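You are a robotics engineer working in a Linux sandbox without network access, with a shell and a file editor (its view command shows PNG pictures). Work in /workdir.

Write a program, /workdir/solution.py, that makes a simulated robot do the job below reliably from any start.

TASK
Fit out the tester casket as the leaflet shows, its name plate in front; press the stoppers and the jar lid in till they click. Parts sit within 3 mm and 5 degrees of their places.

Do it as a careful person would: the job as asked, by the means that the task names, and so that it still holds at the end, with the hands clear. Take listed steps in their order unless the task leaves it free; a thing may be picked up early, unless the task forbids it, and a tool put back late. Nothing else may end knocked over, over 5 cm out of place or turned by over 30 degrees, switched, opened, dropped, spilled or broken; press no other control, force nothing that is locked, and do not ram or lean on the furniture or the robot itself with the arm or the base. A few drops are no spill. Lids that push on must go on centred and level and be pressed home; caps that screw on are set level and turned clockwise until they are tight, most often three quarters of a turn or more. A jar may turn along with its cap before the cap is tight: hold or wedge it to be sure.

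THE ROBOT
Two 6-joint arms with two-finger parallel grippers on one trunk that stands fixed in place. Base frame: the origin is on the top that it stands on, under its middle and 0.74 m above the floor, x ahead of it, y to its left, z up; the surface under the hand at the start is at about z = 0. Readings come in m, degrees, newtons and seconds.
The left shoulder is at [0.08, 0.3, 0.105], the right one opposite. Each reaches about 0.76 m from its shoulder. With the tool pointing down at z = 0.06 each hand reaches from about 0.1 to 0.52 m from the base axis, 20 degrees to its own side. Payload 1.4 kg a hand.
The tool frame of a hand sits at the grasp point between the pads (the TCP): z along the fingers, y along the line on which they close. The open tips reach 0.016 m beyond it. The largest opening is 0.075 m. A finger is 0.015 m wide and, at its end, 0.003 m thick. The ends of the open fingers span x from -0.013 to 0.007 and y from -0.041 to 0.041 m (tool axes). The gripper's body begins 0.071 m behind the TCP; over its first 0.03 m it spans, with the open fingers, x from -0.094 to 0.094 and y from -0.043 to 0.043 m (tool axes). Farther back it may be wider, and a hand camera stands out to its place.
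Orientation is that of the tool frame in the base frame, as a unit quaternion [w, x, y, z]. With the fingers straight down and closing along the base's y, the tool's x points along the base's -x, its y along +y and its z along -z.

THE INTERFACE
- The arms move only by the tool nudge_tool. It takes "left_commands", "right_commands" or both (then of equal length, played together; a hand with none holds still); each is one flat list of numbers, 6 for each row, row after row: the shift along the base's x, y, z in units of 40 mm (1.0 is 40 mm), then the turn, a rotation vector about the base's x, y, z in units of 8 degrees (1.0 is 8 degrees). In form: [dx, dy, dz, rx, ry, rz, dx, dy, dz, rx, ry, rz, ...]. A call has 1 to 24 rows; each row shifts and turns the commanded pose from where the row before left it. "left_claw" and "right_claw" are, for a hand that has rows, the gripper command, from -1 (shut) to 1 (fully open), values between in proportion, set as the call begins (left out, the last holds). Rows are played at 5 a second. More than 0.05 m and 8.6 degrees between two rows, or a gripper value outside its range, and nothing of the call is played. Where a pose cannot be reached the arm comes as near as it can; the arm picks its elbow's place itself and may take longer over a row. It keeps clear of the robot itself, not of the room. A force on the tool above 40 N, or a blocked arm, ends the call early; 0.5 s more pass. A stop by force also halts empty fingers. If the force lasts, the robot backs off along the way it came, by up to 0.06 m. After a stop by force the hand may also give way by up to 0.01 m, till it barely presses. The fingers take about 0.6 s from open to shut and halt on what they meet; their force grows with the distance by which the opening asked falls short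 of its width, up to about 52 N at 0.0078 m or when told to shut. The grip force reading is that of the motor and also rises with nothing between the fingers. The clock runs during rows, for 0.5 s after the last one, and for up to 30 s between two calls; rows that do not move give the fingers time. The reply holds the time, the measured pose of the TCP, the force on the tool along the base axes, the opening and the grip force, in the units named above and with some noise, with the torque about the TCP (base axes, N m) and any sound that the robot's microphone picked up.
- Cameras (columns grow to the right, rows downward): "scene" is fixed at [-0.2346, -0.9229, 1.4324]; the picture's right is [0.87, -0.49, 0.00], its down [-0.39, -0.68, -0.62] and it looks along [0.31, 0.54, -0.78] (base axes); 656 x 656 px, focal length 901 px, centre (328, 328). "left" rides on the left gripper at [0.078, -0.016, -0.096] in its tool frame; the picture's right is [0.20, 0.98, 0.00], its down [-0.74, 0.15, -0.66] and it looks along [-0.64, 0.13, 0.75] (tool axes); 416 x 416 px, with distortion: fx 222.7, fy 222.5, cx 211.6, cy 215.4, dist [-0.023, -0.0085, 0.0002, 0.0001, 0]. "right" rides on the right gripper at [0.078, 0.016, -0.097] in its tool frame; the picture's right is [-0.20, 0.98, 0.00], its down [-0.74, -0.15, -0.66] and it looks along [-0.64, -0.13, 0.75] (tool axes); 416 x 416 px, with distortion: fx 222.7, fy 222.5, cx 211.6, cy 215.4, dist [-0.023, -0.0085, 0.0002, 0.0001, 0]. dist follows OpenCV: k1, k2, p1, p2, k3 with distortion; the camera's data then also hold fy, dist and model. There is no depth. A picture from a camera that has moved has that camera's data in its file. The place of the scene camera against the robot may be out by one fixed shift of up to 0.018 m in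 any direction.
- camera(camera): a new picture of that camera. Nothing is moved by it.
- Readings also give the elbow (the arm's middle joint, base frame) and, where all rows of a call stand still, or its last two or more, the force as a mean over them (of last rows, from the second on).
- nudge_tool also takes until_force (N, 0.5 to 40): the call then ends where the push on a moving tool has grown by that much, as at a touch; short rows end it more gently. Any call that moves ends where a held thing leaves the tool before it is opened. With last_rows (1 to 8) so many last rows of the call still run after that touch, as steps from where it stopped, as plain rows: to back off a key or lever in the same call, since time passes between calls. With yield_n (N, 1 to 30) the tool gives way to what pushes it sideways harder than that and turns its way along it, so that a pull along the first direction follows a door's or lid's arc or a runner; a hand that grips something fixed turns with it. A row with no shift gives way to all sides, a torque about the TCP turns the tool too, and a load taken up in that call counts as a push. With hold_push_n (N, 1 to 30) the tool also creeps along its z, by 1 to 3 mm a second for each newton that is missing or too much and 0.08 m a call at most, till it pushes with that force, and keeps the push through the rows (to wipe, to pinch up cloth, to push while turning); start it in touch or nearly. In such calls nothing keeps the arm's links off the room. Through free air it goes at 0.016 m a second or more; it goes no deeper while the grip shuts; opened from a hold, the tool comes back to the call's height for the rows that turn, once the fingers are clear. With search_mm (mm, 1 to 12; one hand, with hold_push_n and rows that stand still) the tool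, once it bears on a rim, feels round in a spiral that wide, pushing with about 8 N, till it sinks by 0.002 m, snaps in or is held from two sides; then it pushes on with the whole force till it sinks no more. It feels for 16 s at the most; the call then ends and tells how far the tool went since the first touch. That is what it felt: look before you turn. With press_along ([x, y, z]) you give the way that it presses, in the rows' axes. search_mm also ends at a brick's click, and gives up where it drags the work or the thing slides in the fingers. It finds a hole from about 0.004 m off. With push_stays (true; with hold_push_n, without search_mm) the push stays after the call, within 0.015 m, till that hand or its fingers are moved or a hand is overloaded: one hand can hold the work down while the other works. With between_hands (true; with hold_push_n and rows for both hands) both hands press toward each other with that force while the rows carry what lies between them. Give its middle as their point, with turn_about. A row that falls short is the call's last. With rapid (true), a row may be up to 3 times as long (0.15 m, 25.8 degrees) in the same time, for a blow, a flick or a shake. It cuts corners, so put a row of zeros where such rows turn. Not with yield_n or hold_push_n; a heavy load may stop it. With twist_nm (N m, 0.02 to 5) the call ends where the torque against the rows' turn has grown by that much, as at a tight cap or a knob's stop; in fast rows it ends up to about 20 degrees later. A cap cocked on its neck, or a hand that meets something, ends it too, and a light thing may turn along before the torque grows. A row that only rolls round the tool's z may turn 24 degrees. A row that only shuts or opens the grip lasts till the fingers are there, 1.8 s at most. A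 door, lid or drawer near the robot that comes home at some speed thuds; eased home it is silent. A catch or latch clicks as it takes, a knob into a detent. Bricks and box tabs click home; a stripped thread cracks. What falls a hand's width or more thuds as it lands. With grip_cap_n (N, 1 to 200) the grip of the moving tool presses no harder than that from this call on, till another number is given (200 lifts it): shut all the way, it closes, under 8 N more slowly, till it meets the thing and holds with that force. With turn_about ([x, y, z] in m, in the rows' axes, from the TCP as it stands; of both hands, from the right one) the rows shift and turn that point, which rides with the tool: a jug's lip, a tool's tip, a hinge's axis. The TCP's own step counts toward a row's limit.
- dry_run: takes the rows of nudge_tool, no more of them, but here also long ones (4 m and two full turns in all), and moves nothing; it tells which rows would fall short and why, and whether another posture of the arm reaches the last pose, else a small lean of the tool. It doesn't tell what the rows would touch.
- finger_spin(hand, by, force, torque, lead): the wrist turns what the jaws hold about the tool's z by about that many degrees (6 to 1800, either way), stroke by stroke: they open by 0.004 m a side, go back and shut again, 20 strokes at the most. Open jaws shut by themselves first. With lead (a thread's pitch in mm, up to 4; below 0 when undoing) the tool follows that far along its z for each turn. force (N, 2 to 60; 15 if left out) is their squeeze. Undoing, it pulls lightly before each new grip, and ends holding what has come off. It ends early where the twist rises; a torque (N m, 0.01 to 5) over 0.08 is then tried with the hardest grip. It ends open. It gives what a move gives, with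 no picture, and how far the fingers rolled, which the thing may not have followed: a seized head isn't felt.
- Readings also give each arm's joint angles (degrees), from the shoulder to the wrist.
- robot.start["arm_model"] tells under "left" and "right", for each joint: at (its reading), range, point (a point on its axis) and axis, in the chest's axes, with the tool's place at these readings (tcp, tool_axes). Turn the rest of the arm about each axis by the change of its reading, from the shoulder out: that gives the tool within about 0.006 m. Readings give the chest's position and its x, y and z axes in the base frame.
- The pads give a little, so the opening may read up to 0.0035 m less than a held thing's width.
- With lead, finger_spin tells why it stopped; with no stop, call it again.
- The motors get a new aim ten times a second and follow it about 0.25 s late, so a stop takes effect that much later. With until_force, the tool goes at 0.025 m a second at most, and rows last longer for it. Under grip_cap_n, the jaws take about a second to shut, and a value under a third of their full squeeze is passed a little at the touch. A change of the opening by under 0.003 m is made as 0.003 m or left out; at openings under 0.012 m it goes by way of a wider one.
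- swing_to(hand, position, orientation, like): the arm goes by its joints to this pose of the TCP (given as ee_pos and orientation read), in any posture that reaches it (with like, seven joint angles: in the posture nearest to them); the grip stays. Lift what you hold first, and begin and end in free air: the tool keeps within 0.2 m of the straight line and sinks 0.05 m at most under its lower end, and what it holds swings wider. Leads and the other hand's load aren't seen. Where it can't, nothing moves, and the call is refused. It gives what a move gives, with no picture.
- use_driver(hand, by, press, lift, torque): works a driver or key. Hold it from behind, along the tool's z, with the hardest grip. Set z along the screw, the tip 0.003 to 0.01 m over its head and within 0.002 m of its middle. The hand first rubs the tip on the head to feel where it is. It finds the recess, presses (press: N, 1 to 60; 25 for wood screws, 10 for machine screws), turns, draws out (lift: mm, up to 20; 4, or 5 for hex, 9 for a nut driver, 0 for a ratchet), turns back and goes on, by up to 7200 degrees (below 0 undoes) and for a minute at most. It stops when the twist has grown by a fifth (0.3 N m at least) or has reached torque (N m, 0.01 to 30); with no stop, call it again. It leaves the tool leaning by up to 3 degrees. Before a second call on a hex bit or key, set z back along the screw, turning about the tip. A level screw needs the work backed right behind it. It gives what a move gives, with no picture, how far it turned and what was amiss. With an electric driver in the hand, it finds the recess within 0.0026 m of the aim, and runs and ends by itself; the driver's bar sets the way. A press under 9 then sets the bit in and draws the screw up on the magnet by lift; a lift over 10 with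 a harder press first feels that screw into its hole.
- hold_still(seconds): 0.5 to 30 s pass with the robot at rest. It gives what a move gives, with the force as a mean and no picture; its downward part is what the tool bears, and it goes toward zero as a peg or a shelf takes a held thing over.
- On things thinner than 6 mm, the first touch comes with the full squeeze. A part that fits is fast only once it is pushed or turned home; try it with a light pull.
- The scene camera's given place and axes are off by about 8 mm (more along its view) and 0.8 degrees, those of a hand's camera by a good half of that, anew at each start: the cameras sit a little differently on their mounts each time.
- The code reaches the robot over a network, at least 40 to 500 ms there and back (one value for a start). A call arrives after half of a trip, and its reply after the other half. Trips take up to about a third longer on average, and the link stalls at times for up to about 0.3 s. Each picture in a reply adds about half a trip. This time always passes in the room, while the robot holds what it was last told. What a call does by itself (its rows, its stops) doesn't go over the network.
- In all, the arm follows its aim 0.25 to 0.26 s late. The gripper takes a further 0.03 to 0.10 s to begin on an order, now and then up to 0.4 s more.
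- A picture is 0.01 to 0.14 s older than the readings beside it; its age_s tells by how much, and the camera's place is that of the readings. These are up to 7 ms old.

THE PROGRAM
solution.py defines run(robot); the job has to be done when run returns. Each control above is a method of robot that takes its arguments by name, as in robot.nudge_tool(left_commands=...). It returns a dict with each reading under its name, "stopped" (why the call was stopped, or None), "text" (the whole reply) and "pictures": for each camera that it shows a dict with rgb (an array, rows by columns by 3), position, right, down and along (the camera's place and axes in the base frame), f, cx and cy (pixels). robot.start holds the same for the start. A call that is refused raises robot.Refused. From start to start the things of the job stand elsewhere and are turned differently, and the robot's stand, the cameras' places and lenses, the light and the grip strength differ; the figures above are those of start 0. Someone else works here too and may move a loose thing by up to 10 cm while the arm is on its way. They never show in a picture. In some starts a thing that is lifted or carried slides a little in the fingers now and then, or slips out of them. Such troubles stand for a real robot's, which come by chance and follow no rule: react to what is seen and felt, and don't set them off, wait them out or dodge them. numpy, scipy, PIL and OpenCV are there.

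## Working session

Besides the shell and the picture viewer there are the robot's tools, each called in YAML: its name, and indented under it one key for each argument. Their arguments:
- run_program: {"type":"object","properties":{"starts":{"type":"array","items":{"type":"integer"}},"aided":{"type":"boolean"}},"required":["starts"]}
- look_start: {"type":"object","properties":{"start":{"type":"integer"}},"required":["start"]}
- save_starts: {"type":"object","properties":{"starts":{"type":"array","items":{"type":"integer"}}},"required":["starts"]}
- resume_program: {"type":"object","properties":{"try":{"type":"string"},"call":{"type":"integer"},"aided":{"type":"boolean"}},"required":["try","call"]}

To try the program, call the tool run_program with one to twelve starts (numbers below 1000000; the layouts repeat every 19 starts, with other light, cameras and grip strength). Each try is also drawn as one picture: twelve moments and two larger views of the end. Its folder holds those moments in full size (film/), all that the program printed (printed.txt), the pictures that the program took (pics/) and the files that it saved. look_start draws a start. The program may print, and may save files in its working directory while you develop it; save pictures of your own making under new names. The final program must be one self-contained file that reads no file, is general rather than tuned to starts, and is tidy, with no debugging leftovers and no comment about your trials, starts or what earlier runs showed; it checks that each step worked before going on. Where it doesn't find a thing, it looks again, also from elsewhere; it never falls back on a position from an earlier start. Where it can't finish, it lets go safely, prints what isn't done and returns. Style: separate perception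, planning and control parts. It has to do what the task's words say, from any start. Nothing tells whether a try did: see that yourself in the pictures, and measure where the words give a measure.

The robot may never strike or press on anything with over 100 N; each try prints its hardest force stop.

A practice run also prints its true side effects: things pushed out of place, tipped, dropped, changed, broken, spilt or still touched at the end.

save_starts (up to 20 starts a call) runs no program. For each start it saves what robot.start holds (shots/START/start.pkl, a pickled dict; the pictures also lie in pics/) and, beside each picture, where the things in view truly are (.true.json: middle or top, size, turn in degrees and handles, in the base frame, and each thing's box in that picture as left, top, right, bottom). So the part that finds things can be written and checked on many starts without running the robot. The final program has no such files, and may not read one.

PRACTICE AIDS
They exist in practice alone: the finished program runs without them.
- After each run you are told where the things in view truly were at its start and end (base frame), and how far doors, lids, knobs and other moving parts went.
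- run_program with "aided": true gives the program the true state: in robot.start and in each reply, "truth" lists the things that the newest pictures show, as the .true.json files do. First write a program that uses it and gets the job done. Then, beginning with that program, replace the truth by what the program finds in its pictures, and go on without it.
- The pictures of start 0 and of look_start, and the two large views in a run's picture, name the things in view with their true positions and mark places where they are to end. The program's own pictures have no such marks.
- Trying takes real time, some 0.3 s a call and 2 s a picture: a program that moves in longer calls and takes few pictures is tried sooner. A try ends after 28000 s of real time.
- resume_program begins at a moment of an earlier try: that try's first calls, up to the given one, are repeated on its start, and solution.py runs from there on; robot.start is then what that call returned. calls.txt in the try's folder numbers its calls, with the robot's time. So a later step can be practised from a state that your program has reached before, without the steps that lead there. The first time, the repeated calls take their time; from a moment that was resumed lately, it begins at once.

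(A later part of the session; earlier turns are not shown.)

```bash
cd /workdir && cat src/q_job.py
```

```text
# ======================================================================================
# Control: the job
# ======================================================================================


@dataclass(eq=False)
class Step:
    """One step of the leaflet: which part goes where, against the casket or against the part that it closes."""

    part: str
    place: np.ndarray
    host: str = None
    mouth: float = RIM - FLOOR  # how far above its place the part meets the opening
    beside: float = 0.0  # how far beside a host's opening the part bears on its rim

    def __str__(self):
        return self.part + (f" of the {self.host}" if self.host else "")


def cell(column, row):
    return upwards(FLOOR) @ at(42 * column - 63, 42 * row - 21, 0)


CELLS = {"funnel": cell(3, 0), "jar": cell(3, 1),
         "blue decanter": cell(2, 1), "green decanter": cell(1, 1), "red decanter": cell(0, 1),
         "white decanter": cell(2, 0), "yellow decanter": cell(1, 0), "purple decanter": cell(0, 0)}
STEPS = ([Step("long divider", upwards(FLOOR))]
         + [Step("short divider", upwards(FLOOR) @ at(x, 0, 0) @ turn("z", 90)) for x in (0, -42, 42)]
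         + [Step(name, place) for name, place in CELLS.items()]
         + [Step("stopper", at(0, 0, 51.5), f"{colour} decanter", 11.5 * MM, 7.5 * MM)
            for colour in ("white", "yellow", "purple", "blue", "green", "red")]
         + [Step("lid", at(0, 0, 49), "jar", 6.5 * MM, 5 * MM)])


class Job:
    """Goes through the leaflet, and picks up again after a mishap."""

    HEADROOM = 20 * MM

    def __init__(self, robot):
        self.rig = Rig(robot)
        self.bench, self.planner = self.rig.bench, self.rig.planner
        self.lookout = Lookout(self.rig)
        self.hands = Hands(self.rig, self.lookout)
        self.put_in, self.clicked = {}, set()

    def _take_for(self, things, goal, rise=RISE):
        """Get one of the things in hand in a grasp that suits the goal, by way of the table if need be."""
        stops = 0
        for _ in range(10):
            self.lookout.search(things if all(thing.pose is None for thing in things) else [])
            move = self.planner.plan_any([thing for thing in things if thing.pose is not None], goal, rise, eager=stops > 0)
            note("plan", move.thing.name, move.side, move.cost, move.stance is None, "tilt", move.grasp.tilt, move.grasp.cost, move.thing.pose[:2, 3], move.end[:2, 3])  # DEV
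            if self.hands.take(move):
                self.hands.lift()
                if move.stance is None or goal is None:
                    return move
                self.hands.set_down(move)
                things, stops = [move.thing] + [thing for thing in things if thing is not move.thing], stops + 1
        raise Trouble(f"the {things[0].name} was not picked up")

    def place_casket(self):
        """Stand the casket between the arms with its name plate to the robot."""
        note("STEP", "casket", self)  # DEV
        casket = self.bench.casket
        spot, in_the_way = self.planner.casket_spot()
        for thing in in_the_way:
            self.hands.set_down(self._take_for([thing], None))
        self.hands.set_down(self._take_for([casket], spot))
        self.lookout.face_plate([view for _ in self.lookout.both_sides() for view in self.lookout.calibrate(4)])
        miss = to_twist(invert(spot) @ casket.pose)
        note("casket", miss / np.repeat([MM, DEG], 3))  # DEV
        if np.linalg.norm(miss[:2]) > 0.03 or abs(miss[5]) > 4 * DEG:
            raise Trouble("the casket did not come to stand right")
        self.planner.reserved.clear()

    def _goal(self, step):
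        host = self.bench.fitted(step.host) if step.host else self.bench.casket
        if host is None:
            raise Trouble(f"the {step.host} is not in")
        return host.pose @ step.place

    def _look_over(self, step, height, twin):
        """Carry the held part over its place, drawn back so as not to hide a host, and measure casket, host and grip."""
        rig, hold, host = self.rig, self.rig.hold, self.bench.fitted(step.host)
        for _ in range(3):
            over = upwards(height) @ self._goal(step) @ twin @ hold.grip
            tools = [over @ at(0, 0, -back) for back in (45, 25) if host]
            tool = next((tool for tool in tools if rig.can_pass([tool], rig.arm.opening, hold.thing)), over)
            self.hands.carry(tool @ invert(hold.grip))
            view = rig.look()
            self.lookout.measure_grip(view)
            if not self.lookout.measure(view, self.bench.casket, 3, 1.5):
                self.lookout.find_again(self.bench.casket)
            elif host and not self.lookout.measure(view, host, 1.0, 1) and self.lookout.unseen([host]):
                raise Stuck(f"the {host.name} is not in its cell")
            else:
                pose = self._goal(step) @ twin
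                if host:
                    self.hands.carry(upwards(height) @ pose)
                return pose
        raise Trouble("the casket was not seen")

    def _bring_in(self, step, height, twin):
        """Work the held part into its opening, with a new look after each miss; gives how far it stands proud."""
        for left in reversed(range(3)):
            try:
                pose = self._look_over(step, height, twin)
                if step.host:
                    with self._listening(step):
                        return max(step.mouth - self.hands.plug(pose, step.mouth, step.beside), 0.0)
                self.hands.seat(pose) if step.part in CELLS else Slotting(self.rig, pose).run()
                return 0.0
            except Trouble as trouble:
                note("TROUBLE", trouble)  # DEV
                holding = self.hands.still_holding()
                if not holding and np.linalg.norm((self.rig.held_pose - self._goal(step))[:2, 3]) < 10 * MM:
                    return step.mouth - 2.5 * MM if step.host else 0.0
                if isinstance(trouble, Stuck) or not (holding and left):
                    raise
                self.hands.back_off()

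    @contextlib.contextmanager
    def _listening(self, step):
        """Take note if the step's part clicks home meanwhile."""
        arm, before = self.rig.arm, len(self.rig.arm.sounds)
        try:
            yield
        finally:
            if arm.clicked(before):
                self.clicked.add(step)

    def _leave_in(self, step, proud):
        """Let go of the held part, which may stand proud of its place, and see that it is there."""
        part = self.rig.hold.thing
        self.hands.let_go()
        part.pose, part.fallen = upwards(proud) @ self._goal(step), False
        part.stance = upwards(step.place[2, 3] + (FLOOR + proud if step.host else 0))
        part.place, self.put_in[step] = invert(self.bench.casket.pose) @ part.pose, part
        if self.lookout.unseen([part]):
            self.lookout.find_again(part)
            raise Trouble(f"the {step} is not where it was put")
        note("in", str(step), to_twist(invert(self._goal(step)) @ part.pose)[:3] / MM)  # DEV

    def _press_home(self, step):
        part = self.put_in[step]
        move = self.planner.regrip(part)
        note("regrip", move.side, move.cost, move.grasp.tilt)  # DEV
        if not self.hands.take(move):
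            raise Trouble(f"the {step} has moved")
        with self._listening(step):
            self.hands.press(upwards(self._goal(step)[2, 3] - part.pose[2, 3]) @ part.pose @ move.twins[0])
        if step not in self.clicked:
            raise Trouble(f"the {step} did not click")
        self._leave_in(step, 0.0)

    def fit(self, step):
        note("STEP", step, self)  # DEV
        if step not in self.put_in:
            height = step.mouth + self.HEADROOM
            move = self._take_for(self.bench.loose(step.part), self._goal(step), height)
            self._leave_in(step, self._bring_in(step, height, move.twins[1]))
        if step.host and step not in self.clicked:
            self._press_home(step)

    def open_steps(self):
        """The steps that are not done, or have come undone."""
        self.put_in = {step: part for step, part in self.put_in.items() if part.place is not None}
        self.clicked &= set(self.put_in)
        return [step for step in STEPS if step not in (self.clicked if step.host else self.put_in)]

    def inspect(self):
        """Check the parts that stand out of the casket uncovered, and find those that have gone from there."""
        covered = {step.host for step in self.put_in}
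        parts = [part for step, part in self.put_in.items()
                 if part.place is not None and (step.host or step.part in CELLS) and part.name not in covered]
        if parts:
            self.lookout.look_at(self.bench.casket.pose[:2, 3], Lookout.NEAR)
            for part in self.lookout.unseen(parts):
                self.lookout.find_again(part)

    def fit_out(self):
        """Take the open steps in their order, and look at the result."""
        while self.open_steps():
            self.fit(self.open_steps()[0])
        note("STEP", "last look", self)  # DEV
        self.inspect()
        if self.open_steps():
            raise Trouble(f"the {self.open_steps()[0]} has come out")

    def _empty_hand(self):
        """Get the hand empty and clear, and learn where what it held has got to."""
        hold = self.rig.hold
        if hold is None:
            self.hands.back_off()
        elif hold.thing.place is not None:
            self.hands.let_go()
        elif self.hands.still_holding():
            self.hands.back_off()
            self.hands.set_down(self.planner.put_away(hold.move))
        else:
            hold.thing.pose = self.rig.held_pose
            self.hands.let_go()
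            self.lookout.find_again(hold.thing)

    def _persist(self, action, attempts):
        for attempt in range(attempts):
            try:
                if attempt:
                    self._empty_hand()
                    self.inspect()
                return action()
            except Trouble as trouble:
                note("TROUBLE", trouble)  # DEV
                if attempt == attempts - 1:
                    raise

    def carry_on(self):
        stages = [("finding the parts", self.lookout.get_bearings, 3), ("name plate to the front", self.place_casket, 5),
                  ("the last look", self.fit_out, 12)]
        try:
            while stages:
                self._persist(*stages[0][1:])
                del stages[0]
        except Trouble as trouble:
            undone = [name for name, *_ in stages[:-1]] + ([str(step) for step in self.open_steps()] or [stages[-1][0]])
            print(f"Stopped: {trouble}. Not done: {', '.join(undone)}.")
        for action in (self._empty_hand, self._empty_hand, self.hands.let_go):
            with contextlib.suppress(Trouble):
                if self.rig.hold:
                    action()
        with contextlib.suppress(Trouble):
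            self.rig.park()


def run(robot):
    Job(robot).carry_on()
```

```bash
cd /workdir && cat src/p_hand.py
```

```text
# ======================================================================================
# Control: handling the parts
# ======================================================================================


class Hands:
    """Picks things up, carries them and puts them in. Poses of a held thing are those of its move's twin."""

    SCATTER = lattice(np.arange(-4, 4.1, 0.5), np.arange(-4, 4.1, 0.5), [0])  # where an opening may truly be
    WIGGLES = (0, 0, 0, 2, -2, 0, -2, 2)  # the turn for each try to find it
    SUNK = 2.4 * MM  # a plug that is so deep is in its opening

    def __init__(self, rig, lookout):
        self.rig, self.lookout, self.bench = rig, lookout, rig.bench

    def _bring(self, pose, stride=0.004):
        self.rig.arm.glide(pose @ self.rig.hold.grip, stride)

    def _offset(self, pose):
        """Where the held thing's foot is against a pose."""
        return apply(invert(pose), self.rig.held_pose[:3, 3])

    def still_holding(self):
        width = self.rig.hold.move.grasp.width
        return max(width - 5 * MM, 0.2 * width) < self.rig.arm.opening < width + 4 * MM

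    def _sighted(self, view, move, slack, twist):
        """Measure the move's thing in the view; whether it is there and the grasp still fits."""
        thing = move.thing
        if view and not self.lookout.measure(view, thing, slack, twist):
            if thing.place is None or self.lookout.unseen([thing]):
                self.lookout.find_again(thing)
            return False
        tool = thing.pose @ move.twins[0] @ move.grasp.tool
        return self.rig.can_pass([upwards(RISE) @ tool, tool], move.opening, thing)

    def take(self, move):
        """Close the fingers on the move's thing. False if it was not as planned for, and has been measured anew."""
        rig, thing, grip = self.rig, move.thing, move.twins[0] @ move.grasp.tool
        rig.use(move.side)
        arm, loose = rig.arm, thing.place is None
        if loose and not self._sighted(self.lookout.look_at(thing.middle[:2], Lookout.NEAR), move, 5, 6):
            return False
        arm.grip(min(move.opening, arm.asked_opening))
        rig.hover(upwards(RISE) @ thing.pose @ grip)
        arm.grip(move.opening)
        if not self._sighted(rig.look(), move, 1.3, 1.5):
            return False
        arm.glide(upwards(0.6 * RISE) @ thing.pose @ grip)
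        arm.glide(thing.pose @ grip, 0.005)
        arm.settle(thing.pose @ grip)
        miss = to_twist(invert(thing.pose @ grip) @ arm.tool)
        note("took", thing.name, miss / np.repeat([MM, DEG], 3))  # DEV
        if np.linalg.norm(miss[:3]) > 4.5 * MM:
            self.back_off()
            return False
        arm.grip(0)
        grip = move.grasp.closed @ from_twist(miss * [1, 0, 1, 0, 1, 0])
        rig.hold = Hold(move, grip, grip)
        note("width", arm.opening / MM)  # DEV
        if not self.still_holding():
            self.let_go()
        return rig.hold is not None

    def lift(self, height=RISE):
        arm, hold = self.rig.arm, self.rig.hold
        arm.force, arm.force_point = -HANDLING[hold.thing.shape].weight, apply(invert(hold.grip), hold.thing.shape.middle)
        self._bring(upwards(height) @ self.rig.held_pose, 0.006)

    def back_off(self):
        """After a mishap, stop pushing and rise clear of what the hand was at."""
        self.rig.arm.relax()
        with contextlib.suppress(Trouble):
            if self.rig.hold:
                self.lift(np.clip(RIM + 20 * MM - self.rig.held_pose[2, 3], 15 * MM, 50 * MM))
            else:
                self.rig.arm.glide(upwards(RISE) @ self.rig.arm.tool)

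    def carry(self, pose):
        self.rig.hover(pose @ self.rig.hold.grip)
        if not self.still_holding():
            raise Trouble(f"the {self.rig.hold.thing.name} slipped out")

    def let_go(self):
        arm, opening = self.rig.arm, self.rig.hold.move.opening
        arm.relax()
        self.rig.hold = None
        arm.grip(opening)
        arm.glide(upwards(RISE) @ arm.tool, 0.007)

    def set_down(self, move):
        """Put the held thing on the table at the move's end."""
        thing, pose = move.thing, move.end @ move.twins[1]
        self.carry(upwards(RISE) @ pose)
        self.lookout.measure_grip(self.rig.look())
        self._bring(upwards(6 * MM) @ pose, 0.007)
        self._bring(upwards(-3 * MM) @ pose, 0.002)
        off = apply(self.rig.held_pose, thing.shape.middle) - apply(pose, thing.shape.middle)
        note("set down", thing.name, off / MM)  # DEV
        self.let_go()
        stance = UPRIGHT if move.stance is None else move.stance
        thing.stance, thing.fallen = settled(stance), False
        thing.pose = shift(off * [1, 1, 0]) @ move.end @ invert(stance) @ thing.stance

    def _probe(self, aim, mouth, depth):
        """From just over a mouth that lies so far above the aim, lower the held part by up to the depth; gives how deep it got."""
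        grip = self.rig.hold.grip
        self.rig.arm.settle(upwards(mouth + 3 * MM) @ aim @ grip, invert(grip)[:3, 3], 0.6 * MM)
        self._bring(upwards(mouth - depth) @ aim, 0.002)
        return mouth - self._offset(aim)[2]

    def _rise_from_rim(self, aim, mouth, depth):
        """The part bears on a rim at what seems that depth, which tells how high it sits between the pads."""
        hold = self.rig.hold
        hold.grip, hold.closed_on = upwards(1 * MM - depth) @ hold.grip, upwards(1 * MM - depth) @ hold.closed_on
        self._bring(upwards(mouth + 5 * MM) @ aim)

    def _aims(self, pose):
        """Where to try for an opening: each time where it most likely is, given where the part has missed it."""

        def catch(place):
            return np.exp(-((self.SCATTER - place) ** 2).sum(-1) / (1.4 * MM) ** 2)

        belief = catch(0) ** 0.4
        for wiggle in self.WIGGLES:
            yield pose @ shift(self.SCATTER[(catch(self.SCATTER[:, None]) @ belief).argmax()]) @ turn("z", wiggle)
            belief = belief * (1 - 0.9 * catch(self._offset(pose) * [1, 1, 0]))
        raise Trouble(f"the {self.rig.hold.thing.name} did not go in")

    def seat(self, pose):
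        """Stand the held part in its cell."""
        for aim in self._aims(pose):
            depth = self._probe(aim, RIM - FLOOR, 9 * MM)
            note("entered", self._offset(pose) / MM, depth / MM)  # DEV
            if depth > 4.5 * MM:
                break
            self._rise_from_rim(aim, RIM - FLOOR, depth)
        for beyond in (1.5, 4, 8):
            self._bring(upwards(-beyond * MM) @ aim)
            note("seated", self._offset(pose) / MM)  # DEV
            if self._offset(pose)[2] < max(beyond - 1, 1.5) * MM:
                return
        raise Trouble(f"the {self.rig.hold.thing.name} did not reach the floor")

    def _push(self, pose, force):
        """Lead the held part to the pose and bear straight down on it; a soft arm would push aslant if merely sent deeper."""
        arm, grip = self.rig.arm, self.rig.hold.grip
        arm.force, arm.force_point = force, invert(grip)[:3, 3]
        arm.follow(np.array([pose @ grip] * 2))

    def _sound(self, aim, mouth, forces):
        """Set the held plug on the mouth and push with each of the forces in turn; gives how deep it has got."""
        self._probe(aim, mouth, 2.5 * MM)
        for force in forces:
            self._push(upwards(mouth - 3 * MM) @ aim, force)
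            note("sound", force, self._offset(aim) / MM, (mouth - self._offset(aim)[2]) / MM, self.rig.arm.reading("ft_force"), self.rig.arm.sounds[-1])  # DEV
        depth = mouth - self._offset(aim)[2]
        self.rig.arm.relax()
        return depth

    def plug(self, pose, mouth, beside):
        """Feel how high the rim is, that far beside the opening, then push the held plug into it till it holds."""
        rig, reach = self.rig, self.rig.reach
        aims = pose @ turn("z", np.arange(0, 360, 45)) @ shift(beside, 0, 0) @ turn("z", -np.arange(0, 360, 45))
        tools = upwards(mouth) @ aims @ rig.hold.grip
        aim = aims[reach.risk(tools[:, None], rig.arm.opening, rig.obstacles(), least=-0.01).argmin()]
        self._rise_from_rim(aim, mouth, self._sound(aim, mouth, [2]) + 0.5 * MM)
        for aim in self._aims(pose):
            depth = self._sound(aim, mouth, [2, 5, 8, 2])
            note("entered", self._offset(pose) / MM, depth / MM)  # DEV
            if depth > self.SUNK:
                return depth
            self._bring(upwards(mouth + 4 * MM) @ aim)

    def press(self, pose):
        """Push the held part home, harder step by step, till it has clicked."""
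        arm = self.rig.arm
        aim, heard = shift(self.rig.held_pose[:3, 3] * [1, 1, 0] - pose[:3, 3] * [1, 1, 0]) @ pose, len(arm.sounds)
        for force in range(3, 31, 3):
            clicked = arm.clicked(heard)
            self._push(aim, force)
            note("press", arm.force, self._offset(pose) / MM, arm.reading("ft_force"), arm.sounds[-1])  # DEV
            if clicked:
                break
        for _ in range(2):
            arm.relax()
        note("pressed", self._offset(pose) / MM)  # DEV


class Slotting:
    """Feels a divider into its grooves: the lower corner by the camera first, then the other, then down.

    Its state is five numbers in mm: how far each lower corner is aside, how deep each is under the
    rim, and how far the first one is along, towards its groove's end.
    """

    ASIDE, DEEP, ALONG = 0, 2, 4
    CAUGHT = 3.0

    def __init__(self, rig, pose):
        self.rig, self.rim = rig, upwards(RIM - FLOOR) @ pose
        self.half, self.near = rig.hold.thing.shape.blocks[0, 3] / MM, np.sign(rig.hold.grip[0, 0])
        self.corner = apply(invert(rig.hold.grip), [self.near * self.half * MM, 0, 0])
        self.aim = self.felt

    @property
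    def felt(self):
        ends = np.outer([1, -1], [self.near * self.half * MM, 0, 0])
        corners = apply(invert(self.rim) @ self.rig.held_pose, ends) / MM
        return np.r_[corners[:, 1], -corners[:, 2], self.near * corners[0, 0] - self.half]

    def _tool(self, state):
        aside, other_aside, deep, other_deep, along = state
        slant = self.near / (2 * self.half) / DEG
        return (self.rim @ at(self.near * (self.half + along), aside, -deep) @ turn("z", slant * (aside - other_aside))
                @ turn("y", slant * (deep - other_deep)) @ at(-self.near * self.half, 0, 0) @ self.rig.hold.grip)

    def _go(self, state, rows=4):
        self.rig.arm.follow(np.array([self._tool(step) for step in np.linspace(self.aim, state, rows + 1)[1:]]))
        self.aim = np.array(state, float)
        note("slot", self.aim, self.felt)  # DEV

    def _slide(self, corner, along):
        """Draw a corner that bears on the rim across its groove, to and fro and ever wider, till it drops in."""
        for goal in (0.8, -0.8, 1.8, -1.8):
            way = np.sign(goal)
            for _ in range(8):
                felt = self.felt
                if not along[0] < felt[self.ALONG] < along[1] or felt[self.DEEP:self.DEEP + corner].min(initial=9) < self.CAUGHT:
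                    raise Trouble("the divider strayed from its groove")
                if felt[self.DEEP + corner] > self.CAUGHT:
                    return
                if way * felt[self.ASIDE + corner] > abs(goal):
                    break
                self._go(self.aim + 2 * way * np.eye(5)[self.ASIDE + corner])
        raise Trouble("the divider did not find its groove")

    def _first_corner(self):
        self.aim = np.array([0, 0, -2, -14, -1.4])
        for _ in range(4):
            self.rig.arm.settle(self._tool(self.aim), self.corner, 0.7 * MM)
            self._go([0, 0, 5.5, -6.5, -1.4], 5)
            if -2.7 < self.felt[self.ALONG] < 0.3:
                break
            self._go([0, 0, -2, -14, -1.4], 2)
        self._slide(0, (-3, 0.8))
        aside = self.felt[self.ASIDE]
        self._go([aside, aside, 6.5, -5.5, 3])

    def _second_corner(self):
        aside = self.felt[self.ASIDE]
        self._go([aside, aside, 8.5, 6, 3], 6)
        self._slide(1, (-1.6, 4))

    def _down(self):
        asides = self.felt[:2]
        self._go([*asides, 9, 9, 0.5])
        for along in (0.5, -3, 4, -6, 7, 0.5):
            depth = min(self.felt[2:4].mean() + 8, 33)
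            self._go([*asides, depth, depth, along])
            while depth < 33 and self.felt[2:4].mean() > depth - 5:
                depth = min(depth + 8, 33)
                self._go([*asides, depth, depth, 0])
            if self.felt[2:4].mean() > 28.5:
                return
        raise Trouble("the divider did not go down")

    def run(self):
        self._first_corner()
        self._second_corner()
        self._down()
```

```bash
cd /workdir && cat src/n_rig.py
```

```text
# ======================================================================================
# Control: both arms, and looking about
# ======================================================================================


@dataclass
class Hold:
    """A thing in the hand. A grip is the tool's pose in the thing's frame."""

    move: Move
    closed_on: np.ndarray  # the grip as the fingers closed
    grip: np.ndarray  # the grip as last seen

    @property
    def thing(self):
        return self.move.thing


class Rig:
    """The two arms and what is known. One arm works at a time; the other waits at its side."""

    PARKING = {side: shift(0.2, 0.46 * sign, 0.14) @ turn("z", 50 * sign) @ FINGERS_DOWN for side, sign in SIDES.items()}

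    def __init__(self, robot):
        reply = robot.hold_still(seconds=0.5)
        tools = {side: read_tool(reply, side) for side in SIDES}
        linkages = {side: Linkage(base) for side, base in ARM_BASES.items()}
        mounts = {side: invert(tools[side]) @ View(robot.camera(camera=side)["pictures"][side]).pose for side in SIDES}
        self.calibration = Calibration(linkages, mounts, {side: linkages[side].inverse(tools[side]) for side in SIDES})
        self.arms = {side: Arm(robot, side, self.calibration, reply) for side in SIDES}
        self.arm, self.hold = self.arms["left"], None
        self.bench = Bench()
        self.planner = Planner(self.calibration, self.bench)

    @property
    def reach(self):
        return self.planner.reaches[self.arm.side]

    @property
    def load(self):
        return Load.of(self.hold.thing, self.hold.grip) if self.hold else NO_LOAD

    @property
    def held_pose(self):
        return self.arm.tool @ invert(self.hold.grip)

    def obstacles(self, wary=False):
        return self.planner.obstacles(self.arm.side, self.hold and self.hold.thing, wary)

    def travel(self, angles):
        """Go to a posture by a clear way; while a thing is missing, high over the table if that can be done."""
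        try:
            way = self.reach.route(self.arm.angles, angles, self.arm.opening, self.obstacles(bool(self.bench.missing)), self.load)
        except Stuck:
            way = self.reach.route(self.arm.angles, angles, self.arm.opening, self.obstacles(), self.load)
        self.arm.swing(way, pace=0.6 if self.hold else 1.0)

    def hover(self, tool):
        """Travel to a pose from which fine moves are to start."""
        self.travel(self.reach.angles(tool))
        self.arm.pin()

    def can_pass(self, tools, opening, leaving_out):
        things = self.planner.obstacles(self.arm.side, leaving_out)
        return np.isfinite(self.reach.risk(np.array([tools]), opening, things, least=-MM)[0])

    def park(self):
        self.travel(self.reach.angles(self.PARKING[self.arm.side]))

    def use(self, side):
        if side != self.arm.side:
            self.park()
            self.arm = self.arms[side]

    def look(self):
        view = self.arm.look()
        if self.hold:
            self.hold.thing.pose = self.held_pose
        return view


class Lookout:
    """Moves the cameras to find and measure things, and calibrates the arms on the casket."""

    SURVEY = np.array([(0.3, 0.05), (0.5, 0.08), (0.35, 0.3), (0.55, 0.3), (0.45, 0.5), (0.2, 0.5), (0.22, 0.2), (0.1, 0.08)])
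    AROUND = np.array([(0, 0), (0.07, 0.07), (-0.07, 0.07), (-0.07, -0.07), (0.07, -0.07)])
    NEAR, FAR = (0.18, 0.21), (0.28, 0.34)

    def __init__(self, rig):
        self.rig, self.bench, self.calibration = rig, rig.bench, rig.calibration
        self.landmark, self.random = None, np.random.default_rng(0)

    def look_at(self, spot, distances, unlike=(), scatter=0.0):
        """A view of a spot on the table: steep, or from a posture unlike the given ones. None if there is none."""
        rig, target = self.rig, np.r_[spot, 0.025]
        opening = rig.arm.opening if rig.hold else Arm.WIDEST
        angles, eyes = rig.reach.vantages(target, distances, opening, rig.obstacles(wary=True), rig.load)
        costs = (np.arccos(unit(eyes - target)[:, 2]) / DEG - 100 * np.linalg.norm(eyes - target, axis=1)
                 + 0.05 * np.abs(angles - rig.arm.angles).max(1) + scatter * self.random.normal(size=len(eyes)))
        if len(unlike):
            costs = -np.linalg.norm((angles[:, None] - unlike) * [1, 1, 1, 1, 1.5, 0.6], axis=-1).min(1)
        for index in np.argsort(costs)[:3]:
            with contextlib.suppress(Stuck):
                rig.travel(angles[index])
                if not rig.hold:
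                    rig.arm.grip(opening)
                view = rig.look()
                if view.table_colour is None:
                    view.table_colour = table_colour([view])
                return view
        return None

    def survey(self, scatter=0.0):
        """Views of the working arm's half of the table."""
        spots = self.SURVEY * [1, SIDES[self.rig.arm.side]] + 0.003 * scatter * self.random.normal(size=self.SURVEY.shape)
        views = self._look_round(spots, self.FAR, scatter)
        self.rig.arm.table_colour = table_colour(views)
        return views

    def both_sides(self):
        """Work with each arm in turn, the one that is out first."""
        for side in sorted(SIDES, key=lambda side: side != self.rig.arm.side):
            self.rig.use(side)
            yield side

    def refresh(self, views):
        """Bring earlier views up to what is now known of the arms and the light."""
        for view in views:
            view.pose, view.table_colour = self.calibration.camera(view.posture), self.rig.arms[view.posture.side].table_colour
        return views

    def _sight_fingers(self, view):
        bare, edges = copy.copy(view), both_fingers(FINGER_EDGES, self.rig.arm.opening)
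        bare.clear = np.ones_like(view.clear)
        fit = locate(bare, lambda _: edges, self.rig.arm.tool, self.calibration.uncertainty(view.posture, None))
        fit = refine(bare, lambda _: edges, fit.pose, spread(3, 3, 3, 2, 2, 2))
        note("fingers", fit.support)  # DEV
        if fit.support > 0.7:
            self.calibration.observe(view.posture, None, invert(view.pose) @ fit.pose, fit.information)
            view.pose = self.calibration.camera(view.posture)

    def _sight_casket(self, view, others):
        expected, doubt = self.calibration.place(self.landmark), self.calibration.uncertainty(view.posture, self.landmark)
        fit = free_fit(view, model_of(view, Thing("", CASKET, expected), others), expected, doubt)
        miss = to_twist(invert(expected) @ fit.pose)
        surprise = np.sqrt(miss @ fit.information @ np.linalg.solve(np.eye(6) + doubt @ fit.information, miss))
        note("sight", view.posture.side, fit.support, fit.count, surprise, miss[:3] / MM)  # DEV
        if fit.support < 0.65 or fit.count < 80 or surprise > 7:
            return False
        self.calibration.observe(view.posture, self.landmark, invert(view.pose) @ fit.pose, fit.information)
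        return True

    def _take_bearing(self, view, before):
        """Calibrate on the casket in the view. Where it is not as before, it becomes a new landmark."""
        others = self.bench.besides(self.bench.casket) + self.bench.stands
        if self.landmark is None or not self._sight_casket(view, others):
            pose = spot_casket(view, others)
            if pose is None:
                return False
            self.landmark = self.calibration.add_landmark(pose)
            if not self._sight_casket(view, others):
                return False
        pose = self.calibration.place(self.landmark)
        self.bench.move_casket(pose if before is None or pose[:3, 0] @ before[:3, 0] > 0 else pose @ turn("z", 180))
        return True

    def find_casket(self):
        """Look for the casket with the working arm, first round where it was."""
        before = self.bench.casket.pose
        spots = np.vstack([([0.38, 0] if before is None else before[:2, 3]) + self.AROUND,
                           self.SURVEY * [1, SIDES[self.rig.arm.side]]])
        self.bench.move_casket(None)
        for spot in spots:
            view = self.look_at(spot, self.FAR)
            if view and self._take_bearing(view, before):
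                return
        self.bench.move_casket(before)
        raise Trouble("the casket was not found")

    def calibrate(self, count=6):
        """Look at the casket from postures that are as unlike as may be; gives the views of it where it now is."""
        self.find_casket()
        views, postures = [], []
        while len(views) < count and len(postures) < 3 * count:
            view, landmark = self.look_at(self.bench.casket.pose[:2, 3], self.NEAR, np.array(postures)), self.landmark
            if view is None:
                break
            if len(postures) % 3 == 0:
                self._sight_fingers(view)
            postures.append(view.posture.angles)
            if self._take_bearing(view, self.bench.casket.pose):
                views.append(view)
            else:
                self.find_casket()
            if self.landmark is not landmark:
                views.clear()
        self.calibration.polish()
        return views

    def face_plate(self, views):
        """Turn the casket's frame so that the name plate is on its -y side, looking further if the views leave doubt."""
        casket, postures = self.bench.casket, []
        for _ in range(8):
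            evidence = plate_evidence(self.refresh(views), casket, self.bench.known)
            if abs(evidence) > 0.5:
                return self.bench.move_casket(casket.pose @ turn("z", 180 * (evidence < 0)))
            views = views + list(filter(None, [self.look_at(casket.pose[:2, 3], self.FAR, np.array(postures))]))
            postures.append(self.rig.arm.angles)
        raise Trouble("the name plate was not seen")

    def get_bearings(self):
        """Calibrate both arms, and find all things."""
        views, close = [], {}
        for _ in self.both_sides():
            seen = self.calibrate()
            close.setdefault(self.landmark[0], []).extend(seen)
            views += self.survey()
        self.bench.find(self.refresh(views), self.bench.things)
        self.face_plate(close[self.landmark[0]])
        self.search(self.bench.missing)

    def _look_round(self, spots, distances, scatter=0.0):
        return list(filter(None, [self.look_at(spot, distances, scatter=scatter) for spot in spots]))

    def _find_fallen(self, thing, views, middle, reach):
        """Look in the views for a part that may lie anyhow, and go closer to make sure of it."""
        others = self.bench.known + self.bench.stands
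        for score, guess in fallen_guesses(views, thing, others, middle, reach)[:2]:
            if score < 0.3:
                break
            self.rig.use(self.rig.arm.side if self.rig.hold or abs(guess.middle[1]) < 0.08 else "left" if guess.middle[1] > 0 else "right")
            close = self._look_round(guess.middle[:2] + 0.3 * self.AROUND, self.NEAR, scatter=12)
            for score, guess in fallen_guesses(close, thing, others, guess.middle[:2], 0.03)[:1]:
                if score > 0.5:
                    thing.pose, thing.stance, thing.fallen = guess.pose, invert(shift(guess.middle * [1, 1, 0])) @ guess.pose, True
                    return

    def search(self, things, rounds=2):
        """Look all over the table for those of the things that are missing, from other places each time."""
        for _ in range(rounds):
            if any(thing.pose is None for thing in things):
                views = [view for _ in self.both_sides() for view in self.survey(scatter=10)]
                self.bench.find(views, self.bench.missing)
                for thing in [thing for thing in things if thing.pose is None and thing.shape in MARKS][:2]:
                    self._find_fallen(thing, views, np.array([0.3, 0]), 0.6)

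    def find_again(self, thing):
        """Find a thing that is not where it was."""
        note("LOST", thing.name, thing.pose[:3, 3])  # DEV
        if thing is self.bench.casket:
            return self.find_casket()
        spot, thing.pose, thing.place = thing.middle[:2], None, None
        views = self._look_round(spot + self.AROUND, self.FAR)
        self.bench.find(views, self.bench.missing)
        if thing.pose is None:
            self._find_fallen(thing, views, spot, 0.2)
        self.search([thing])
        note("FOUND", thing.name, thing.pose is not None and thing.middle, thing.pose is not None and thing.pose[:3, 2], thing.fallen)  # DEV

    def measure(self, view, thing, slack, twist):
        """Correct the thing's pose from the view, if it shows there."""
        fit = measure(view, thing, self.bench.known + self.bench.stands, slack, twist)
        note("measure", thing.name, fit.support, fit.tint, fit.count, (fit.pose - thing.pose)[:3, 3] / MM, to_twist(invert(thing.pose) @ fit.pose)[3:] / DEG)  # DEV
        if fit.merit < 0.5:
            return False
        if thing is self.bench.casket:
            self.bench.move_casket(fit.pose)
        else:
            thing.pose = fit.pose
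        if thing.place is not None:
            thing.place = invert(self.bench.casket.pose) @ thing.pose
        return True

    def unseen(self, parts):
        """Those of the parts that do not show in the casket where they are believed to be, from here or from nearby."""
        view, postures = self.rig.look(), []
        while view:
            if self.measure(view, self.bench.casket, 2, 1):
                parts = [part for part in parts if not self.measure(view, part, 1.2, 2)]
            if not parts or len(postures) == 3:
                break
            view = self.look_at(parts[0].middle[:2], self.NEAR, np.array(postures))
            postures.append(self.rig.arm.angles)
        return parts

    def measure_grip(self, view):
        """Correct the grip from the view."""
        hold, tool = self.rig.hold, self.rig.arm.tool
        thing, pinch = hold.thing, hold.move.grasp.pinch
        thing.pose = tool @ invert(hold.closed_on)
        fit = measure_held(view, thing, self.bench.known, pinch)
        note("grip", thing.name, fit.support, fit.tint, fit.count, to_twist(invert(pinch) @ invert(fit.pose) @ thing.pose @ pinch) / np.repeat([MM, DEG], 3))  # DEV
        thing.pose, hold.grip = fit.pose, invert(fit.pose) @ tool
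```

```bash
cd /workdir && cat src/h_grasp.py src/g_plan.py
```

```text
# ======================================================================================
# Planning: grasps, places and transfers
# ======================================================================================

RISE = 28 * MM  # how far above its grasp the hand looks at a part, and lifts it


@dataclass
class Grasp:
    """A way to hold a part."""

    pinch: np.ndarray  # the tool's axes at the point between the pads, in the part's frame
    width: float
    bite: float  # how far that point is from the fingertips
    aside: float  # how far off it the open hand comes down, to get a finger in beside a neighbour
    cost: float

    @property
    def closed(self):
        return self.pinch @ shift(-1 * MM, 0, self.bite - 16 * MM)

    @property
    def tool(self):
        return self.closed @ shift(0, self.aside, 0)

    @property
    def tilt(self):
        return 180 - tilt_of(self.pinch)


def grasps(frame, width, bite, tilts, yaws=(0,), asides=(0,), cost=0.0):
    """Grasps (sizes in mm) from above the frame, with the camera on its -x side; a tilt lowers the camera."""
    return [Grasp(frame @ turn("z", yaw) @ turn("y", -tilt) @ FINGERS_DOWN, width * MM, bite * MM, aside * MM, cost)
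            for yaw in yaws for tilt in tilts for aside in asides]


@dataclass
class Handling:
    """How a kind of part is held and put down."""

    grasps: list
    period: float  # the turn about its z after which it is the same again
    rests: list  # the stances in which it may be put aside, the best first, and the turns to try for each
    weight: float = 0.0  # newtons

    @property
    def twins(self):
        return turn("z", np.arange(0, 360, self.period))


def leaning(radius, angle):
    """The stance of a round foot on its rim, from which it falls upright."""
    return at(radius, 0, 0) @ turn("y", angle) @ at(-radius, 0, 0)


def settled(stance):
    """The stance that a thing takes when it is let go in this one."""
    return UPRIGHT if tilt_of(stance) < 45 else stance


TILTS, ACROSS, ALL_ROUND = (-15, 0, 15, 30, 42), (-120, -105, -90, -75, -60, 75, 90, 105, 120), range(-180, 180, 15)
ANY_WAY = range(0, 360, 20)
HANDLING = {
    CASKET: Handling([grasp for side in (1, -1) for x, y, yaws, cost in ((87.5, 0, (90, 270), 0.5), (-21, 45.5, (0, 180), 0),
                                                                         (0, 45.5, (0, 180), 0), (21, 45.5, (0, 180), 0))
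                      for grasp in grasps(at(x * side, y * side, 30), 11, 9, (0, 15, 30), yaws, cost=cost)],
                     360, [(UPRIGHT, range(0, 360, 45))], weight=6.0),
    LONG_DIVIDER: Handling(grasps(at(-21, 0, 23), 4, 7, (-10, 0, 15, 30)), 180, [(UPRIGHT, range(0, 180, 30))]),
    SHORT_DIVIDER: Handling(grasps(at(-22, 0, 24), 4, 6, (-10, 0, 15, 30)) + grasps(at(18, 0, 24), 4, 6, (0, 15, 30), cost=0.5),
                            180, [(UPRIGHT, range(0, 180, 30))]),
    DECANTER: Handling(grasps(at(0, 0, 56), 18.6, 5, TILTS, range(0, 90, 15))
                       + grasps(at(0, 0, 56), 18.6, 5, (-55, -45, -30, 60, 90), range(0, 90, 30), cost=2)
                       + grasps(at(0, 0, 34), 35, 7, range(-105, 106, 15), cost=2)
                       + grasps(at(0, 0, 11) @ turn("y", 180), 35, 7, range(-60, 61, 15), cost=2),
                       90, [(UPRIGHT, (0, 30, 60)), (leaning(17.5, 15), ANY_WAY), (LYING_DECANTER, ANY_WAY)], weight=0.7),
    JAR: Handling(grasps(at(0, 0, 47), 35.4, 7, TILTS) + grasps(at(0, 0, 42), 35.4, 5, range(-105, 106, 15), cost=2)
                  + grasps(at(0, 0, 11) @ turn("y", 180), 35.4, 5, range(-60, 61, 15), cost=2),
                  15, [(UPRIGHT, (0,)), (leaning(17.5, 15), ANY_WAY), (lying(17.5, 56), ANY_WAY)], weight=0.5),
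    FUNNEL: Handling(grasps(at(0, 0, 45), 6.3, 7, TILTS) + grasps(at(0, 0, 38), 7, 4, (-75, -60, -45, -30, 60, 90), cost=2),
                     15, [(UPRIGHT, (0,)), (leaning(17.5, 25), ANY_WAY)]),
    LID: Handling(grasps(at(0, 0, 20), 12, 5, TILTS[:-1]) + grasps(at(0, 0, 8), 35, 4, ALL_ROUND, cost=2),
                  15, [(UPRIGHT, (0,)), (leaning(15, 35), ANY_WAY)]),
    STOPPER: Handling(grasps(at(0, 0, 18), 17.6, 4.5, (-45, *ACROSS)) + grasps(at(0, 0, 21), 17.6, 5, (-15, 0, 15))
                      + grasps(at(0, 0, 18), 17.6, 3.5, (-30, 30, 50, -135, 135, -155, 155, 180), cost=1.5)
                      + grasps(at(0, 0, 18), 17.6, 4.5, ACROSS, asides=(-4.5, 4.5), cost=1)
                      + grasps(at(0, 0, 4), 10.6, 4, (-90, -105, -120, 105, 120), cost=1.5)
                      + grasps(at(0, 0, 19) @ turn("x", 90), 37, 4.5, (-15, 0, 15), (0, 180), cost=3),
                      15, [(LYING_STOPPER, ANY_WAY), (UPRIGHT, (0,))]),
}


@dataclass
class Move:
    """One carry of a thing by one hand."""

    cost: float
    side: str
    thing: Thing
    grasp: Grasp
    opening: float
    end: np.ndarray
    twins: tuple  # the turns of the thing, at the start and at the end, for which the grasp is meant
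    rise: float  # how far above its end the thing is brought first
    stance: np.ndarray = None  # its stance at the end, if that is a stop on the table and not its goal


class Planner:
    """Chooses hand, grasp and, where one carry will not do, a stop on the table."""

    CASKET_SPOT = np.array([0.21, 0.0])
    STOP_COST = 1.5
    SPARES = (13 * MM, 7 * MM)  # how much wider than a part the fingers open: as a rule, and where room is short

    def __init__(self, calibration, bench):
        self.bench, self.reaches = bench, {side: Reach(side, calibration) for side in SIDES}
        self.reserved = []

    def obstacles(self, side, leaving_out=None, wary=False):
        """What the arm has to keep clear of; wary adds all the room where an unseen part may be."""
        other = next(name for name in SIDES if name != side)
        rooms = [(ROUND_POLE, UPRIGHT), (BACK_WALL, UPRIGHT), (ROUND_PARKED_ARM, on_table(*ARM_BASES[other][:2], 55 * SIDES[other]))]
        rooms += [(ROUND_FOOT, on_table(*base[:2])) for base in ARM_BASES.values()]
        rooms += [(OVER_TABLE, UPRIGHT)] * wary + [(BEFORE_LEAFLET, UPRIGHT)] * (self.bench.leaflet.pose is None)
        return self.bench.besides(leaving_out) + [Thing("", *room) for room in rooms]

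    def casket_spot(self):
        """Where the casket is to stand, in reach of both hands with its plate to the robot, and the parts in the way."""
        options = []
        for dx, dy in itertools.product((0, 0.01, 0.02, 0.035, -0.01), np.arange(-0.06, 0.061, 0.01)):
            spot = Thing("", CASKET, on_table(*(self.CASKET_SPOT + [dx, dy]), -90))
            blocking = [thing for thing in self.bench.besides(self.bench.casket) if footprint_gap(thing, spot) < 0.014]
            cost = np.hypot(2 * dx, dy) + sum(0.02 if thing.shape in HANDLING else 1 for thing in blocking)
            options.append((cost, len(options), spot, blocking))
        _, _, spot, blocking = min(options)
        self.reserved = [spot]
        return spot.pose, [thing for thing in blocking if thing.shape in HANDLING]

    def _costs(self, side, thing, poses, rise, spare, choice=None):
        """For each grasp and each pose the least cost of holding the thing there, and its turn for that."""
        handling = HANDLING[thing.shape]
        choice = choice or handling.grasps
        tools = poses[:, None] @ handling.twins @ np.array([grasp.tool for grasp in choice])[:, None, None]
        tilt, lean = 180 - tilt_of(tools), np.abs(tools[..., 2, 1])
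        costs, widths = np.full(tilt.shape, np.inf), np.array([grasp.width for grasp in choice])
        for width in set(widths):
            fair = (tilt < 50) & (lean < 0.3 + 0.2 * thing.fallen) & (widths == width)[:, None, None]
            rows = np.stack([tools[fair], upwards(rise) @ tools[fair]], 1)
            costs[fair] = self.reaches[side].risk(rows, width + spare, self.obstacles(side, thing), least=0.4 * (spare - 7 * MM))
        costs += 0.012 * tilt + 3 * lean
        return costs.min(2), handling.twins[costs.argmin(2)]

    def _picks(self, thing, spare):
        """For each hand, the grasps in which it can take the thing: with their cost and the thing's turn."""
        picks = {}
        for side in SIDES:
            costs, twins = self._costs(side, thing, thing.pose[None], RISE, spare)
            picks[side] = [(grasp, cost + grasp.cost, twin) for grasp, cost, twin
                           in zip(HANDLING[thing.shape].grasps, costs[:, 0], twins[:, 0]) if np.isfinite(cost)]
        return {side: found for side, found in picks.items() if found}

    def _moves(self, thing, picks, ends, rise, spare, stance=None):
        """All single carries to one of the ends, by cost."""
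        moves = []
        for side, found in picks.items():
            puts, twins = self._costs(side, thing, ends, rise, spare, [grasp for grasp, _, _ in found])
            for index, end in np.argwhere(np.isfinite(puts)):
                grasp, cost, twin = found[index]
                moves.append(Move(cost + puts[index, end], side, thing, grasp, max(grasp.width + spare, 13 * MM),
                                  ends[end], (twin, twins[index, end]), rise, stance))
        return sorted(moves, key=lambda move: move.cost)

    def regrip(self, thing):
        """The most upright grasp of a part where it is, for pressing on it."""
        for spare in self.SPARES:
            moves = [move for move in self._moves(thing, self._picks(thing, spare), thing.pose[None], RISE, spare)
                     if move.grasp.cost == 0 and move.grasp.tilt < 20]
            if moves:
                return min(moves, key=lambda move: move.cost + 0.1 * move.grasp.tilt)
        raise Stuck(f"no way to press the {thing.name}")

    def free_spots(self, thing, towards):
        """Places on the table with room round them, those that make for a short way first."""
        cells = np.array(list(itertools.product(np.arange(0.1, 0.47, 0.015), np.arange(-0.48, 0.49, 0.015), [0.005])))
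        others = self.bench.besides(thing) + self.reserved + self.bench.stands
        room = np.min([other.shape.distance(apply(invert(other.pose), cells)) for other in others], 0)
        room -= thing.shape.radius if thing.shape.radius > 0.045 else 0.022
        way = np.linalg.norm(cells - thing.middle, axis=1) + np.linalg.norm(cells - towards, axis=1)
        costs = np.where(room > 0.016, way + 0.5 * np.exp(-room / 0.03), np.inf)
        while np.isfinite(costs.min()):
            cell = cells[costs.argmin()]
            costs[np.linalg.norm(cells - cell, axis=1) < 0.05] = np.inf
            yield cell[:2]

    def _onward(self, thing, rests, goal, rise, spare):
        """For each pose of rest, the least cost of one more carry: to the goal, or else just away."""
        grasps, costs = HANDLING[thing.shape].grasps, []
        for side in SIDES:
            puts = np.array([grasp.cost for grasp in grasps])
            puts = puts if goal is None else puts + self._costs(side, thing, goal[None], rise, spare)[0][:, 0]
            choice = [grasp for grasp, cost in zip(grasps, puts) if np.isfinite(cost)]
            if choice:
                costs.append(self._costs(side, thing, rests, RISE, spare, choice)[0] + puts[np.isfinite(puts), None])
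        return np.vstack([np.full(len(rests), np.inf), *costs]).min(0)

    def _stops(self, thing, picks, goal, rise, spare):
        """Carries to a stop on the table, in the best stance that can be had."""
        moves = []
        for rank, (stance, yaws) in enumerate(HANDLING[thing.shape].rests if picks else ()):
            for tried, spot in enumerate(self.free_spots(thing, thing.middle if goal is None else goal[:3, 3])):
                if tried > 30 or (moves and tried > min(3 * min(move.cost for move in moves) - 6, 12)):
                    break
                spots = np.array([on_table(*spot, yaw) for yaw in yaws])
                carries = self._moves(thing, picks, spots @ stance, RISE, spare, stance)
                onward = self._onward(thing, spots @ settled(stance), None if rank else goal, rise, spare) if carries else ()
                for rest, cost in zip(spots @ stance, onward):
                    for move in [move for move in carries if np.isfinite(cost) and (move.end == rest).all()][:2]:
                        move.cost += cost + self.STOP_COST + 0.03 * tried
                        moves.append(move)
            if moves:
                break
        return moves

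    def _passable(self, move):
        reach, tool = self.reaches[move.side], move.grasp.closed
        poses = np.array([upwards(RISE) @ move.thing.pose, upwards(move.rise) @ move.end])
        ends = reach.angles(poses @ np.array(move.twins) @ tool)
        try:
            reach.route(*ends, move.grasp.width, self.obstacles(move.side, move.thing), Load.of(move.thing, tool))
        except Stuck:
            return False
        return True

    def plan(self, thing, goal=None, rise=RISE, eager=False):
        """The next carry on the thing's way to the goal, or just out of the way. Eager spares a stop if it can."""
        for spare in self.SPARES:
            picks, moves = self._picks(thing, spare), []
            if goal is not None and not thing.fallen:
                moves = [move for move in self._moves(thing, picks, goal[None], rise, spare) if move.grasp.cost < 1]
            if not moves or moves[0].cost > (8 if eager or thing.stance is IN_DIVIDER_RACK else 3):
                moves += self._stops(thing, picks, goal, rise, spare)
            move = next(filter(self._passable, sorted(moves, key=lambda move: move.cost)[:8]), None)
            if move:
                return move
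        raise Stuck(f"no way to carry the {thing.name}")

    def put_away(self, move):
        """The rest of a carry that is given up: to a stop on the table."""
        moves = self._stops(move.thing, {move.side: [(move.grasp, 0.0, move.twins[0])]}, None, RISE, self.SPARES[0])
        if not moves:
            raise Stuck(f"no place to put the {move.thing.name} down")
        return min(moves, key=lambda move: move.cost)

    def plan_any(self, things, goal, rise, eager):
        """The next carry for the first of the things that has one."""
        for thing in things:
            with contextlib.suppress(Stuck):
                return self.plan(thing, goal, rise, eager)
        raise Stuck(f"no way to carry the {things[0].name}" if things else "the part was not found")


def footprint_gap(thing, other):
    """How far a thing is from another on the table's plane."""
    points = apply(thing.pose, thing.shape.skin) * [1, 1, 0] + 5 * MM * UP
    return other.shape.distance(apply(invert(other.pose), points)).min()
# ======================================================================================
# Planning: clearances and paths
# ======================================================================================


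class Trouble(Exception):
    """A step did not work out."""


class Stuck(Trouble):
    """There is no plan for a step as things stand."""


def gaps(points, radii, things):
    """For each set of balls (sets by balls by 3), its gap to each of the things and to the table."""
    flat, sizes = points.reshape(-1, 3), np.tile(radii, len(points))
    result = np.full((len(things), len(points)), 0.03)
    for row, thing in zip(result, things):
        middle, reach = thing.middle, thing.shape.radius + 0.03
        near = np.flatnonzero(np.abs(flat[:, 0] - middle[0]) < reach + sizes)
        near = near[np.linalg.norm(flat[near] - middle, axis=1) < reach + sizes[near]]
        np.minimum.at(row, near // len(radii), thing.shape.distance(apply(invert(thing.pose), flat[near])) - sizes[near])
    return np.c_[result.T, (points[..., 2] - np.where(radii > 0, radii, -6 * MM)).min(1)]


@dataclass
class Load:
    """A held thing in the tool's frame: points on its skin, and its axis that has to stay near upright."""

    points: np.ndarray = field(default_factory=lambda: np.zeros((0, 3)))
    up: np.ndarray = None

    @classmethod
    def of(cls, thing, grip):
        """The load of a thing in whose frame the tool has the pose grip."""
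        return cls(apply(invert(grip), thing.shape.skin), grip[2, :3] if thing.shape in (CASKET, JAR) else None)


NO_LOAD = Load()


class Reach:
    """What one arm can do among the things, without moving it."""

    def __init__(self, side, calibration):
        self.side, self.calibration, self.linkage = side, calibration, calibration.linkages[side]

    def angles(self, tools):
        return self.calibration.angles(self.side, tools)

    def tools(self, angles):
        return self.calibration.tool(Posture(self.side, angles))

    def clearance(self, angles, opening, things, load=NO_LOAD):
        """For each posture, the gaps of the hand, the arm and its load: to each thing, the table and the arm itself."""
        tools, (upper, fore, wrist, _) = self.tools(angles), self.linkage.links(angles)
        lens = self.calibration.mount(self.side)[:3, 3] + [0.006, 0, -0.008]
        skin = np.vstack([both_fingers(FINGER_SKIN, opening), load.points])
        balls = np.vstack([HAND_BALLS, np.r_[lens, 0.021]])
        hand = apply(tools, balls[:, :3])
        forearm = np.stack([wrist[:, :3, 3] + share * (fore - wrist)[:, :3, 3] for share in (0, 0.25, 0.5)], 1)
        gap = gaps(np.concatenate([apply(tools, skin), hand, forearm], 1),
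                   np.r_[np.zeros(len(skin)), balls[:, 3], 0.045, 0.04, 0.04], things)
        own = apply(invert(upper), hand)
        own[..., 2] -= np.clip(own[..., 2], 0, self.linkage.UPPER)
        return np.c_[gap, (np.linalg.norm(own, axis=-1) - balls[:, 3] - 0.046).min(1)]

    def risk(self, tools, opening, things, load=NO_LOAD, least=2 * MM):
        """A cost for each row of tool poses that the hand has to pass; infinite where it cannot."""
        angles = self.angles(tools)
        margin = self.linkage.margin(angles).min(1)
        good = np.flatnonzero(margin > 2.5)
        cost = np.full(len(tools), np.inf)
        if len(good):
            gap = self.clearance(angles[good].reshape(-1, 6), opening, things, load).reshape(len(good), -1).min(1)
            cost[good] = np.where(gap > least, 2 * np.exp(-gap / 0.005), np.inf) + 1.5 * np.exp(-margin[good] / 5)
        return cost

    def vantages(self, target, distances, opening, things, load=NO_LOAD):
        """Postures that put the target in the clear part of the picture, and the camera's places in them."""
        pitch, side, roll = np.meshgrid((-55, -40, -25, -10, 5, 20), (-30, -15, 0, 15, 30), np.arange(-100, 101, 25))
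        turns = turn("z", heading(target - self.linkage.base)) @ turn("y", pitch) @ turn("x", side) @ turn("z", roll)
        turns, mount = (turns @ FINGERS_DOWN).reshape(-1, 4, 4), self.calibration.mount(self.side)
        tools = np.vstack([shift(target) @ turns @ shift(-apply(mount, distance * unit(np.array([0, -0.38, 1]))))
                           for distance in distances])
        tools = tools[self.risk(tools[:, None], opening, things, load, least=0.016) < 0.7]
        return self.angles(tools), apply(tools, mount[:3, 3])

    def _vias(self, start, goal):
        """Postures over both ends and over the way between them, with the hand's pitch kept as far as may be."""
        random = np.random.default_rng(0)
        lifts = np.array([(6, 0), (12, 4), (20, 10), (30, 22), (18, -6), (35, 10), (45, 35)])
        lifts = np.vstack([lifts, lifts, random.uniform((2, -10), (45, 35), (70, 2))])
        shares = np.r_[np.zeros(7), np.ones(7), random.choice([0, 0, 0.5, 1, 1], 70)]
        vias = start + shares[:, None] * (goal - start) + lifts @ [[0, -1, 0, 1, 0, 0], [0, 0, 1, -1, 0, 0]]
        vias[14:] += random.normal(size=(70, 6)) * [20, 0, 0, 4, 8, 20]
        hubs = [(swing, *bend, *wrist) for swing in np.linspace(start[0], goal[0], 3) for wrist in (start[4:], goal[4:])
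                for bend in ((0, 100, 78), (-12, 105, 65), (15, 80, 75), (0, 90, 55))]
        return np.clip(np.vstack([vias, hubs]), self.linkage.LOW + 3, self.linkage.HIGH - 3)

    def route(self, start, goal, opening, things, load=NO_LOAD):
        """Corners in joint space of a way that keeps clear of the things."""
        ends = self.tools(np.array([start, goal]))[:, :3, 3]
        room = self.clearance(np.array([start, goal]), opening, things, load)

        def shortfall(path):
            tools = self.tools(path)
            away = np.linalg.norm(tools[:, None, :3, 3] - ends, axis=-1)
            wanted = np.minimum(0.016, (room - 0.3 * np.abs(room) - MM + 0.25 * away[..., None]).min(1))
            tipped = -1 if load.up is None else 0.1 * (np.cos(22 * DEG) - tools[:, 2, :3] @ load.up)
            return np.maximum((wanted - self.clearance(path, opening, things, load)).max(1), tipped)

        vias = self._vias(start, goal)
        corners = np.vstack([start, goal, vias[shortfall(vias) <= 0]])
        costs = 10 + np.linalg.norm((corners[:, None] - corners) * [1, 1, 1, 0.6, 0.6, 0.4], axis=-1)
        checked = set()
        while len(checked) < 400:
            lengths, previous = dijkstra(costs, indices=1, return_predecessors=True)
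            if np.isinf(lengths[0]):
                break
            way = [0]
            while way[-1] != 1:
                way.append(previous[way[-1]])
            leg = next((leg for leg in zip(way, way[1:]) if leg not in checked), None)
            if leg is None:
                return corners[way[1:]]
            first, last = corners[list(leg)]
            short = shortfall(np.linspace(first, last, int(np.abs(last - first).max() / 1.5) + 2)).max()
            if short > 0:
                costs[leg] = costs[leg[::-1]] = costs[leg] + (3e4 * short if short < 0.007 else np.inf)
            checked |= {leg, leg[::-1]}
        raise Stuck(f"no clear way for the {self.side} arm")
```

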